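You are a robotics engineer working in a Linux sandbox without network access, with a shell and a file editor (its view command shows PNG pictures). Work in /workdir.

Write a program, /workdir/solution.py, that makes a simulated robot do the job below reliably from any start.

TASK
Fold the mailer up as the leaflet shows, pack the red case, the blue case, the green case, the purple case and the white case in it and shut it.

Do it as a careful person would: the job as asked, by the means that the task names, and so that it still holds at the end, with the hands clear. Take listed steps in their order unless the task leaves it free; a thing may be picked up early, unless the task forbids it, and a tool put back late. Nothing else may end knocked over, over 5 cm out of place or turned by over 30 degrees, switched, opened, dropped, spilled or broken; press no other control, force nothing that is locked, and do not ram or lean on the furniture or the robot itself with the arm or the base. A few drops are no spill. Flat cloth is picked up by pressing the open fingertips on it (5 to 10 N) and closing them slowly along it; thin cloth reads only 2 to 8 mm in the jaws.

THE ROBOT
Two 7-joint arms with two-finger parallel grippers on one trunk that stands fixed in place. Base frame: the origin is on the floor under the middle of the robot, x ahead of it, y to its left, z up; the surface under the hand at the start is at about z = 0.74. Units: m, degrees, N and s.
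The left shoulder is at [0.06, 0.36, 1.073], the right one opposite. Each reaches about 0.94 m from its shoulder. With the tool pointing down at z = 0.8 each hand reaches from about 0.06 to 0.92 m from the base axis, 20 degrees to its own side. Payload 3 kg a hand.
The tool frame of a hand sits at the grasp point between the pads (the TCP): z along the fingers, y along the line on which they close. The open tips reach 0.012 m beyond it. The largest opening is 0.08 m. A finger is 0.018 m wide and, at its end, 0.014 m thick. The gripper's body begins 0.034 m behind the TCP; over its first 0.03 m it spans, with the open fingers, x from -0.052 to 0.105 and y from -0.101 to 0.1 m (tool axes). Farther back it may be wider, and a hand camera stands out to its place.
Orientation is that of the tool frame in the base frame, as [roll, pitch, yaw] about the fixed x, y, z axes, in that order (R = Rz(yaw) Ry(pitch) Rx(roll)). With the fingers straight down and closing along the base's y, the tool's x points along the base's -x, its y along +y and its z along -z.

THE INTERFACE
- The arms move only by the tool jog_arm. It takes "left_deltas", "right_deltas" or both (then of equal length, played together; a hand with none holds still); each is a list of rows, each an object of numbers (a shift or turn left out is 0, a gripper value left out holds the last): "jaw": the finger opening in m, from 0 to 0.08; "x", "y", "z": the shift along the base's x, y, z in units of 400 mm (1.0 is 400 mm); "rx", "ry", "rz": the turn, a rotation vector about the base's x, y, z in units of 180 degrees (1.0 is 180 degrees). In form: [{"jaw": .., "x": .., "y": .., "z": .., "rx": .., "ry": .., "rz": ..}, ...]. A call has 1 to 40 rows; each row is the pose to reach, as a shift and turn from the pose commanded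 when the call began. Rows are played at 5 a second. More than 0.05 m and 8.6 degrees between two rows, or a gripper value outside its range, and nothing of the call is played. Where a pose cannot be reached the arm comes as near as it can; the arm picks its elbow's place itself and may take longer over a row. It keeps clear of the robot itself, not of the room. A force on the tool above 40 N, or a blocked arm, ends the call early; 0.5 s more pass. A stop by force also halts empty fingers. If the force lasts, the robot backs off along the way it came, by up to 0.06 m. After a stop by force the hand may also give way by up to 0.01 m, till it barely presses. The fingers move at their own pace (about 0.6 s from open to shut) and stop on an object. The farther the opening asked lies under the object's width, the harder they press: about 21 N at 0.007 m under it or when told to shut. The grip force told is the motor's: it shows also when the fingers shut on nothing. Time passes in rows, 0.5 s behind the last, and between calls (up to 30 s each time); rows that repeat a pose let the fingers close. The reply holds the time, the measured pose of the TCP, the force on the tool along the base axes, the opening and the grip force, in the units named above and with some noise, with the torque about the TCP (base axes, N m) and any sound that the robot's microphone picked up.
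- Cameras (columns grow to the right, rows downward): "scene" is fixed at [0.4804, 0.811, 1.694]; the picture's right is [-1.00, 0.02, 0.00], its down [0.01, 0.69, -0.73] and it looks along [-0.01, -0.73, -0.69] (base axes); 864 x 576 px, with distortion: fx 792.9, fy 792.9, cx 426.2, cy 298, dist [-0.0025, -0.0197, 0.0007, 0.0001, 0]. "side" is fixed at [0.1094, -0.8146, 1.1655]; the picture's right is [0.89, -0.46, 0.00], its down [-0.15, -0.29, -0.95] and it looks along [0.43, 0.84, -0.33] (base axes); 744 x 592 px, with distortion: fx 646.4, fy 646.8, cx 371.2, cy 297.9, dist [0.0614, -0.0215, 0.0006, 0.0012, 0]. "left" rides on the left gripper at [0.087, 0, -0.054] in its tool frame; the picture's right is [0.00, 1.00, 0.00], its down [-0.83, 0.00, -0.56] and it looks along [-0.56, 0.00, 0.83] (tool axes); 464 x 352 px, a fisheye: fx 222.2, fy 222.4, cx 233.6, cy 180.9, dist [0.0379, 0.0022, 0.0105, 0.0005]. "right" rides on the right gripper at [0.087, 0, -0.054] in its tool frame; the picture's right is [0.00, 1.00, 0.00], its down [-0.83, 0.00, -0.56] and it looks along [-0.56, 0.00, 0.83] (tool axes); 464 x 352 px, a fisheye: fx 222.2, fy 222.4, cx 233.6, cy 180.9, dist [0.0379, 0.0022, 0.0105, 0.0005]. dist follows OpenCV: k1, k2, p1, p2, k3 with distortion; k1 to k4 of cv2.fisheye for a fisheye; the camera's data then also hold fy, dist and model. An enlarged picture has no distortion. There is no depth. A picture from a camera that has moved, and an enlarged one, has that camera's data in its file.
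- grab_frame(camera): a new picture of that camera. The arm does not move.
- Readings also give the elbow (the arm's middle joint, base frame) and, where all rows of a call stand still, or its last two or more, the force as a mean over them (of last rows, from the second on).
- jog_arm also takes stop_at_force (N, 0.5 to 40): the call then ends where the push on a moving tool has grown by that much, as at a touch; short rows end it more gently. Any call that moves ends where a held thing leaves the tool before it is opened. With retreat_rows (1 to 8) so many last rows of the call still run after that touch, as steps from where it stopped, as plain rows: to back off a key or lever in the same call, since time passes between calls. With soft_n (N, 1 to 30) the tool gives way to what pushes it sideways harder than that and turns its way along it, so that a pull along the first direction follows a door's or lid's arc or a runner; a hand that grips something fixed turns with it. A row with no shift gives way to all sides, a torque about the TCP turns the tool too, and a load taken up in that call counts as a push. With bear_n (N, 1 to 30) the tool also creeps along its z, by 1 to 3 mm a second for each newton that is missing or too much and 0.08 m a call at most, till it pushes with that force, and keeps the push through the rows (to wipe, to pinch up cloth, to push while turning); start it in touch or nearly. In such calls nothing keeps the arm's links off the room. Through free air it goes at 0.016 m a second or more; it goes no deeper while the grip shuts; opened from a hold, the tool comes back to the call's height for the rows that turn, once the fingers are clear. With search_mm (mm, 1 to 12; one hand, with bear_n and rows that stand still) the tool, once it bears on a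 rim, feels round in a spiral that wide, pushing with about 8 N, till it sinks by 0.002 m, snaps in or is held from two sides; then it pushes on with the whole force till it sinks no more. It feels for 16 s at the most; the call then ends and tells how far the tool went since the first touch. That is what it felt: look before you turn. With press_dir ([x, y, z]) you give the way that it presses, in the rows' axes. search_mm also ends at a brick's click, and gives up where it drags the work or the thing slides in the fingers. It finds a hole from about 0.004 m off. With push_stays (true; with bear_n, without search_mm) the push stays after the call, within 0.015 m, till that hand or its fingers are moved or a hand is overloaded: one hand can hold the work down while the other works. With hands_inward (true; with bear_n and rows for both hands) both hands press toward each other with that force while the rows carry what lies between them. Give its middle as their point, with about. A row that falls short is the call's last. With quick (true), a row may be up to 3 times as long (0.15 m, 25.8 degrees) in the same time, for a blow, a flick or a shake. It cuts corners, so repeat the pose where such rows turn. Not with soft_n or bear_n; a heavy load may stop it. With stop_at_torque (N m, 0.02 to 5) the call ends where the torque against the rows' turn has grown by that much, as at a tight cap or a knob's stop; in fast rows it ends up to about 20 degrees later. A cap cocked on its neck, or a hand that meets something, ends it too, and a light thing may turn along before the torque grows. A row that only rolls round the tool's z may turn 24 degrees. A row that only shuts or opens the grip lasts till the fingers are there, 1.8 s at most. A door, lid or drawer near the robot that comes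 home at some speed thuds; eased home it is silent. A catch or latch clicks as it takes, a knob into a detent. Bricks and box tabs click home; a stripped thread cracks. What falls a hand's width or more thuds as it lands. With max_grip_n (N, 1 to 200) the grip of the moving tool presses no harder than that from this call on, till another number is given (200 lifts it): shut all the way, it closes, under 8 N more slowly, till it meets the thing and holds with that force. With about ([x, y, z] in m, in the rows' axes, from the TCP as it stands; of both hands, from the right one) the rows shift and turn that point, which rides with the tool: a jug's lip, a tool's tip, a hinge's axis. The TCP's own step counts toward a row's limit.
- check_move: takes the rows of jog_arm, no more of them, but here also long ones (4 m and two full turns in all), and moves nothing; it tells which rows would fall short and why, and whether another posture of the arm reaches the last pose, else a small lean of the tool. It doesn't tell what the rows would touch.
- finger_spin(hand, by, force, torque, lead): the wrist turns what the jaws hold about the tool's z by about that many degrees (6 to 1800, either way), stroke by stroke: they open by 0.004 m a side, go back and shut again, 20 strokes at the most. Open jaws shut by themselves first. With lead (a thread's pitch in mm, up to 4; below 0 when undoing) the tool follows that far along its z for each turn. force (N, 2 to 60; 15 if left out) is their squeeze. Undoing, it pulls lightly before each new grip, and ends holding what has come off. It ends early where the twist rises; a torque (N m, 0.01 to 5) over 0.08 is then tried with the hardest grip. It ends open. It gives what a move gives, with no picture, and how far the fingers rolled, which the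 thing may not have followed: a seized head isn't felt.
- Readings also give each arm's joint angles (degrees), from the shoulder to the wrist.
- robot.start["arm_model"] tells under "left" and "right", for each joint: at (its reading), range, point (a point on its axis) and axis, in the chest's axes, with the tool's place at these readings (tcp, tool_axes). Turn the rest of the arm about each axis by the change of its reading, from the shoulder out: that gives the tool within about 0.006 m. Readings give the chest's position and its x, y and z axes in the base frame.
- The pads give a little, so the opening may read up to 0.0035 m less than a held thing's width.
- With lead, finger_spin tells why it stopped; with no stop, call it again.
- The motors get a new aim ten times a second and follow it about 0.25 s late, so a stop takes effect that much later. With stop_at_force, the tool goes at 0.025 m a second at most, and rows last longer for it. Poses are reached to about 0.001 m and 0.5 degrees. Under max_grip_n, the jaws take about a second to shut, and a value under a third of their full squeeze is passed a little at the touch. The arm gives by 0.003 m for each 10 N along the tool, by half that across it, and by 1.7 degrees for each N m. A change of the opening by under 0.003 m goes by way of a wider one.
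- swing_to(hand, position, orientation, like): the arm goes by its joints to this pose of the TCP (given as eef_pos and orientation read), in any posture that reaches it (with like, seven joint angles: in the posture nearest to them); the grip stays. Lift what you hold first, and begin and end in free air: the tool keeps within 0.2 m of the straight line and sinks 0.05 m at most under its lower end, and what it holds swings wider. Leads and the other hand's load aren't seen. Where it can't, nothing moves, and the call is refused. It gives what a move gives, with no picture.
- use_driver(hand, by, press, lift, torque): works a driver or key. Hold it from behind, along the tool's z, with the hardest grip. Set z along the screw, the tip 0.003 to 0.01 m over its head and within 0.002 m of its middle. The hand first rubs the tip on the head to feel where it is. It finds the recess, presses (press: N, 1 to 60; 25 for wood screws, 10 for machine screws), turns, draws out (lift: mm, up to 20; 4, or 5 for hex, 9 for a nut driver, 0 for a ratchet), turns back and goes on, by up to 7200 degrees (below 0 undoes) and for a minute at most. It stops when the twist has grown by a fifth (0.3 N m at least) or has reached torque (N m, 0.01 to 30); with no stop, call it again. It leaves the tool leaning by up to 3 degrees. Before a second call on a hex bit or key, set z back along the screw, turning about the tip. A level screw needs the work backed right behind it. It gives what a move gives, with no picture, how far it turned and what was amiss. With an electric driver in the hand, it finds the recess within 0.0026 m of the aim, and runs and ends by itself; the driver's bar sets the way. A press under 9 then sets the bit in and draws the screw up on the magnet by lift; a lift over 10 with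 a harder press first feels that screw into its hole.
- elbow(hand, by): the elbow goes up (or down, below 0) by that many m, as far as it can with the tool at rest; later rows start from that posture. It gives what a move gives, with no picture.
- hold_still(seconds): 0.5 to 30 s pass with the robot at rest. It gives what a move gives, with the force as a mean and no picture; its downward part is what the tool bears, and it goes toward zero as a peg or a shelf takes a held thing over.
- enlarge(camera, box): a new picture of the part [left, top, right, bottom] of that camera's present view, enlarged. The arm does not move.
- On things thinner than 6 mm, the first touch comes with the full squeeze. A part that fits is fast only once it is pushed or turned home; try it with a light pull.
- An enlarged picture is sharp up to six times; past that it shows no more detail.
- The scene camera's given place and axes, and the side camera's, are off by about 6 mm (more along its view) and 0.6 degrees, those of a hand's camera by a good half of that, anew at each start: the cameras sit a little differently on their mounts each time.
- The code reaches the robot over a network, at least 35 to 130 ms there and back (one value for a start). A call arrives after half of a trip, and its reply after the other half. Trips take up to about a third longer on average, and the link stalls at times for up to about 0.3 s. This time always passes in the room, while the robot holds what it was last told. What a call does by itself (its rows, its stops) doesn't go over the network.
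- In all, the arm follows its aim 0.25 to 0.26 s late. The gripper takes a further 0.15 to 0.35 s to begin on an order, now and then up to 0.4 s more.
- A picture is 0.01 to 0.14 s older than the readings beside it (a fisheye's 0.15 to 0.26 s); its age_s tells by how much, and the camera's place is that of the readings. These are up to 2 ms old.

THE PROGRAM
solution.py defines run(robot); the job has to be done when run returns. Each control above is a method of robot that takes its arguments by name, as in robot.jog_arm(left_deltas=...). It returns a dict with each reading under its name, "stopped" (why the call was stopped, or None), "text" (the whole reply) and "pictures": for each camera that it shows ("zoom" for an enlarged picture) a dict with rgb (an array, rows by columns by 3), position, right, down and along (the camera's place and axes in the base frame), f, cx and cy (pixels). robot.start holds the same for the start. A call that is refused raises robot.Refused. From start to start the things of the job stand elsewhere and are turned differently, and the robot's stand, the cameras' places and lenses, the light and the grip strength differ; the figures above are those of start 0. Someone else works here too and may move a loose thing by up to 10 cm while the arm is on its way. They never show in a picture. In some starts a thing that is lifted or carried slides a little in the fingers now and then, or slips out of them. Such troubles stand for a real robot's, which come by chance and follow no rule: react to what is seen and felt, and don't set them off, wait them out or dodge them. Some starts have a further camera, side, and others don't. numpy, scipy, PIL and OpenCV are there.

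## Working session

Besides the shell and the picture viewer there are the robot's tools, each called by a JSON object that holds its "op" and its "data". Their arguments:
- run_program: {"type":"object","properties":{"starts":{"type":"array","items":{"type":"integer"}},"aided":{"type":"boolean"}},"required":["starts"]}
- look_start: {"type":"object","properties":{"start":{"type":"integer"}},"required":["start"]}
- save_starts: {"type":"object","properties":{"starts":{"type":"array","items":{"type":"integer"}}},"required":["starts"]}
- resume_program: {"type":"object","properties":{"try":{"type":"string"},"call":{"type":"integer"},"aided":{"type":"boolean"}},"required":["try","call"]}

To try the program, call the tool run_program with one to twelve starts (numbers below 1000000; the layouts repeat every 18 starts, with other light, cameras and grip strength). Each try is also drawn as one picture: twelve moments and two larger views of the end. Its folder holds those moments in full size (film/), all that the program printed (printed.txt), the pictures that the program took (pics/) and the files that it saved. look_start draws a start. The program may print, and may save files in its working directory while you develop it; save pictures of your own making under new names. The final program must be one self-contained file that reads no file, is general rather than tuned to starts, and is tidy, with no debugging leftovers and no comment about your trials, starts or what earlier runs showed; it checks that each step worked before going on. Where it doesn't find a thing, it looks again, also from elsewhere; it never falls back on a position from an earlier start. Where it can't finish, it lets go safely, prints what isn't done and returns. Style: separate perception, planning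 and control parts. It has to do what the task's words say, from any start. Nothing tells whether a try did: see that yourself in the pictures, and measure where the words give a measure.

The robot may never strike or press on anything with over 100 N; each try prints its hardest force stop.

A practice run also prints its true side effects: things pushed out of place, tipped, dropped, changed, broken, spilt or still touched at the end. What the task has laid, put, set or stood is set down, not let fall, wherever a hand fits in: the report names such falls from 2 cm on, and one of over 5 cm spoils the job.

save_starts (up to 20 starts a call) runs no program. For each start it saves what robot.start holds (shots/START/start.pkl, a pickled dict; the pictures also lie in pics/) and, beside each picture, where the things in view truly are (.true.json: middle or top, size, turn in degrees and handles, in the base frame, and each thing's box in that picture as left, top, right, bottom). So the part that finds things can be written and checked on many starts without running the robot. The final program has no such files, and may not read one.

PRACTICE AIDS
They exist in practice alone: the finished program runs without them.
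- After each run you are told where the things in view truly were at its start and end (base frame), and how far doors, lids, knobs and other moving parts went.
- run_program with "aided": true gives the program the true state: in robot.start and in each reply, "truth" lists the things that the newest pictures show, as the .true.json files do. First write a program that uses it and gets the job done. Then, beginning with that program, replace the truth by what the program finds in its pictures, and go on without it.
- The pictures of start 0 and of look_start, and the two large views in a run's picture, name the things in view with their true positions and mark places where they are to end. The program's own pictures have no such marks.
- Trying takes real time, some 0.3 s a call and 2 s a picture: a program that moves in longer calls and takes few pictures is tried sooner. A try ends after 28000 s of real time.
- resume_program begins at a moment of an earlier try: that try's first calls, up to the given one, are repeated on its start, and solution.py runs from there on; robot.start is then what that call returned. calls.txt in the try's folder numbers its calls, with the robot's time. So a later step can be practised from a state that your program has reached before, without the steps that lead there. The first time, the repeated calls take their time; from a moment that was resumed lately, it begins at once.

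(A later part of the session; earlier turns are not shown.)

View /workdir/runs/123_start183/film.png

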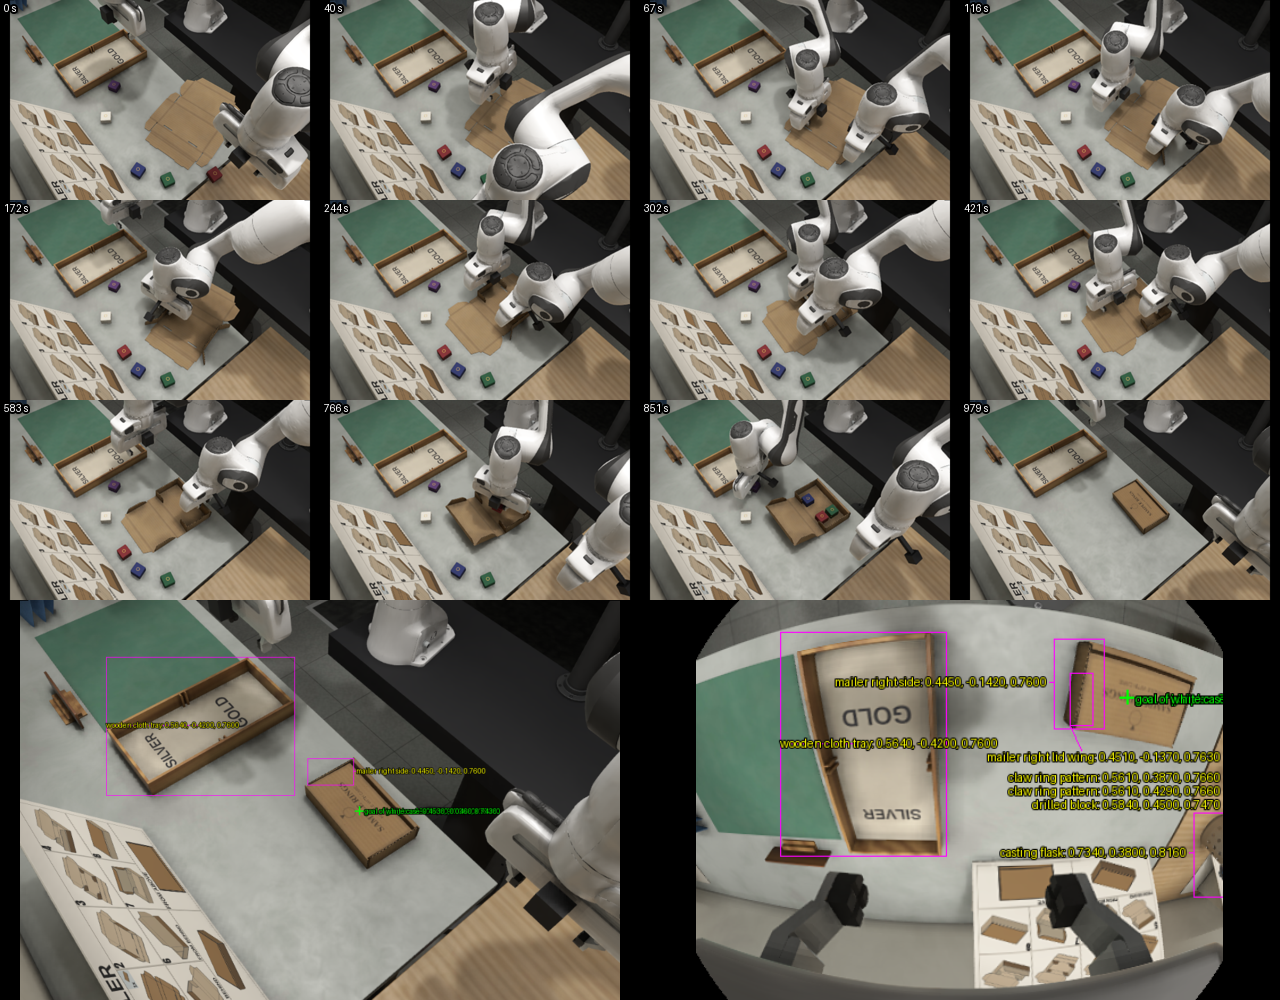

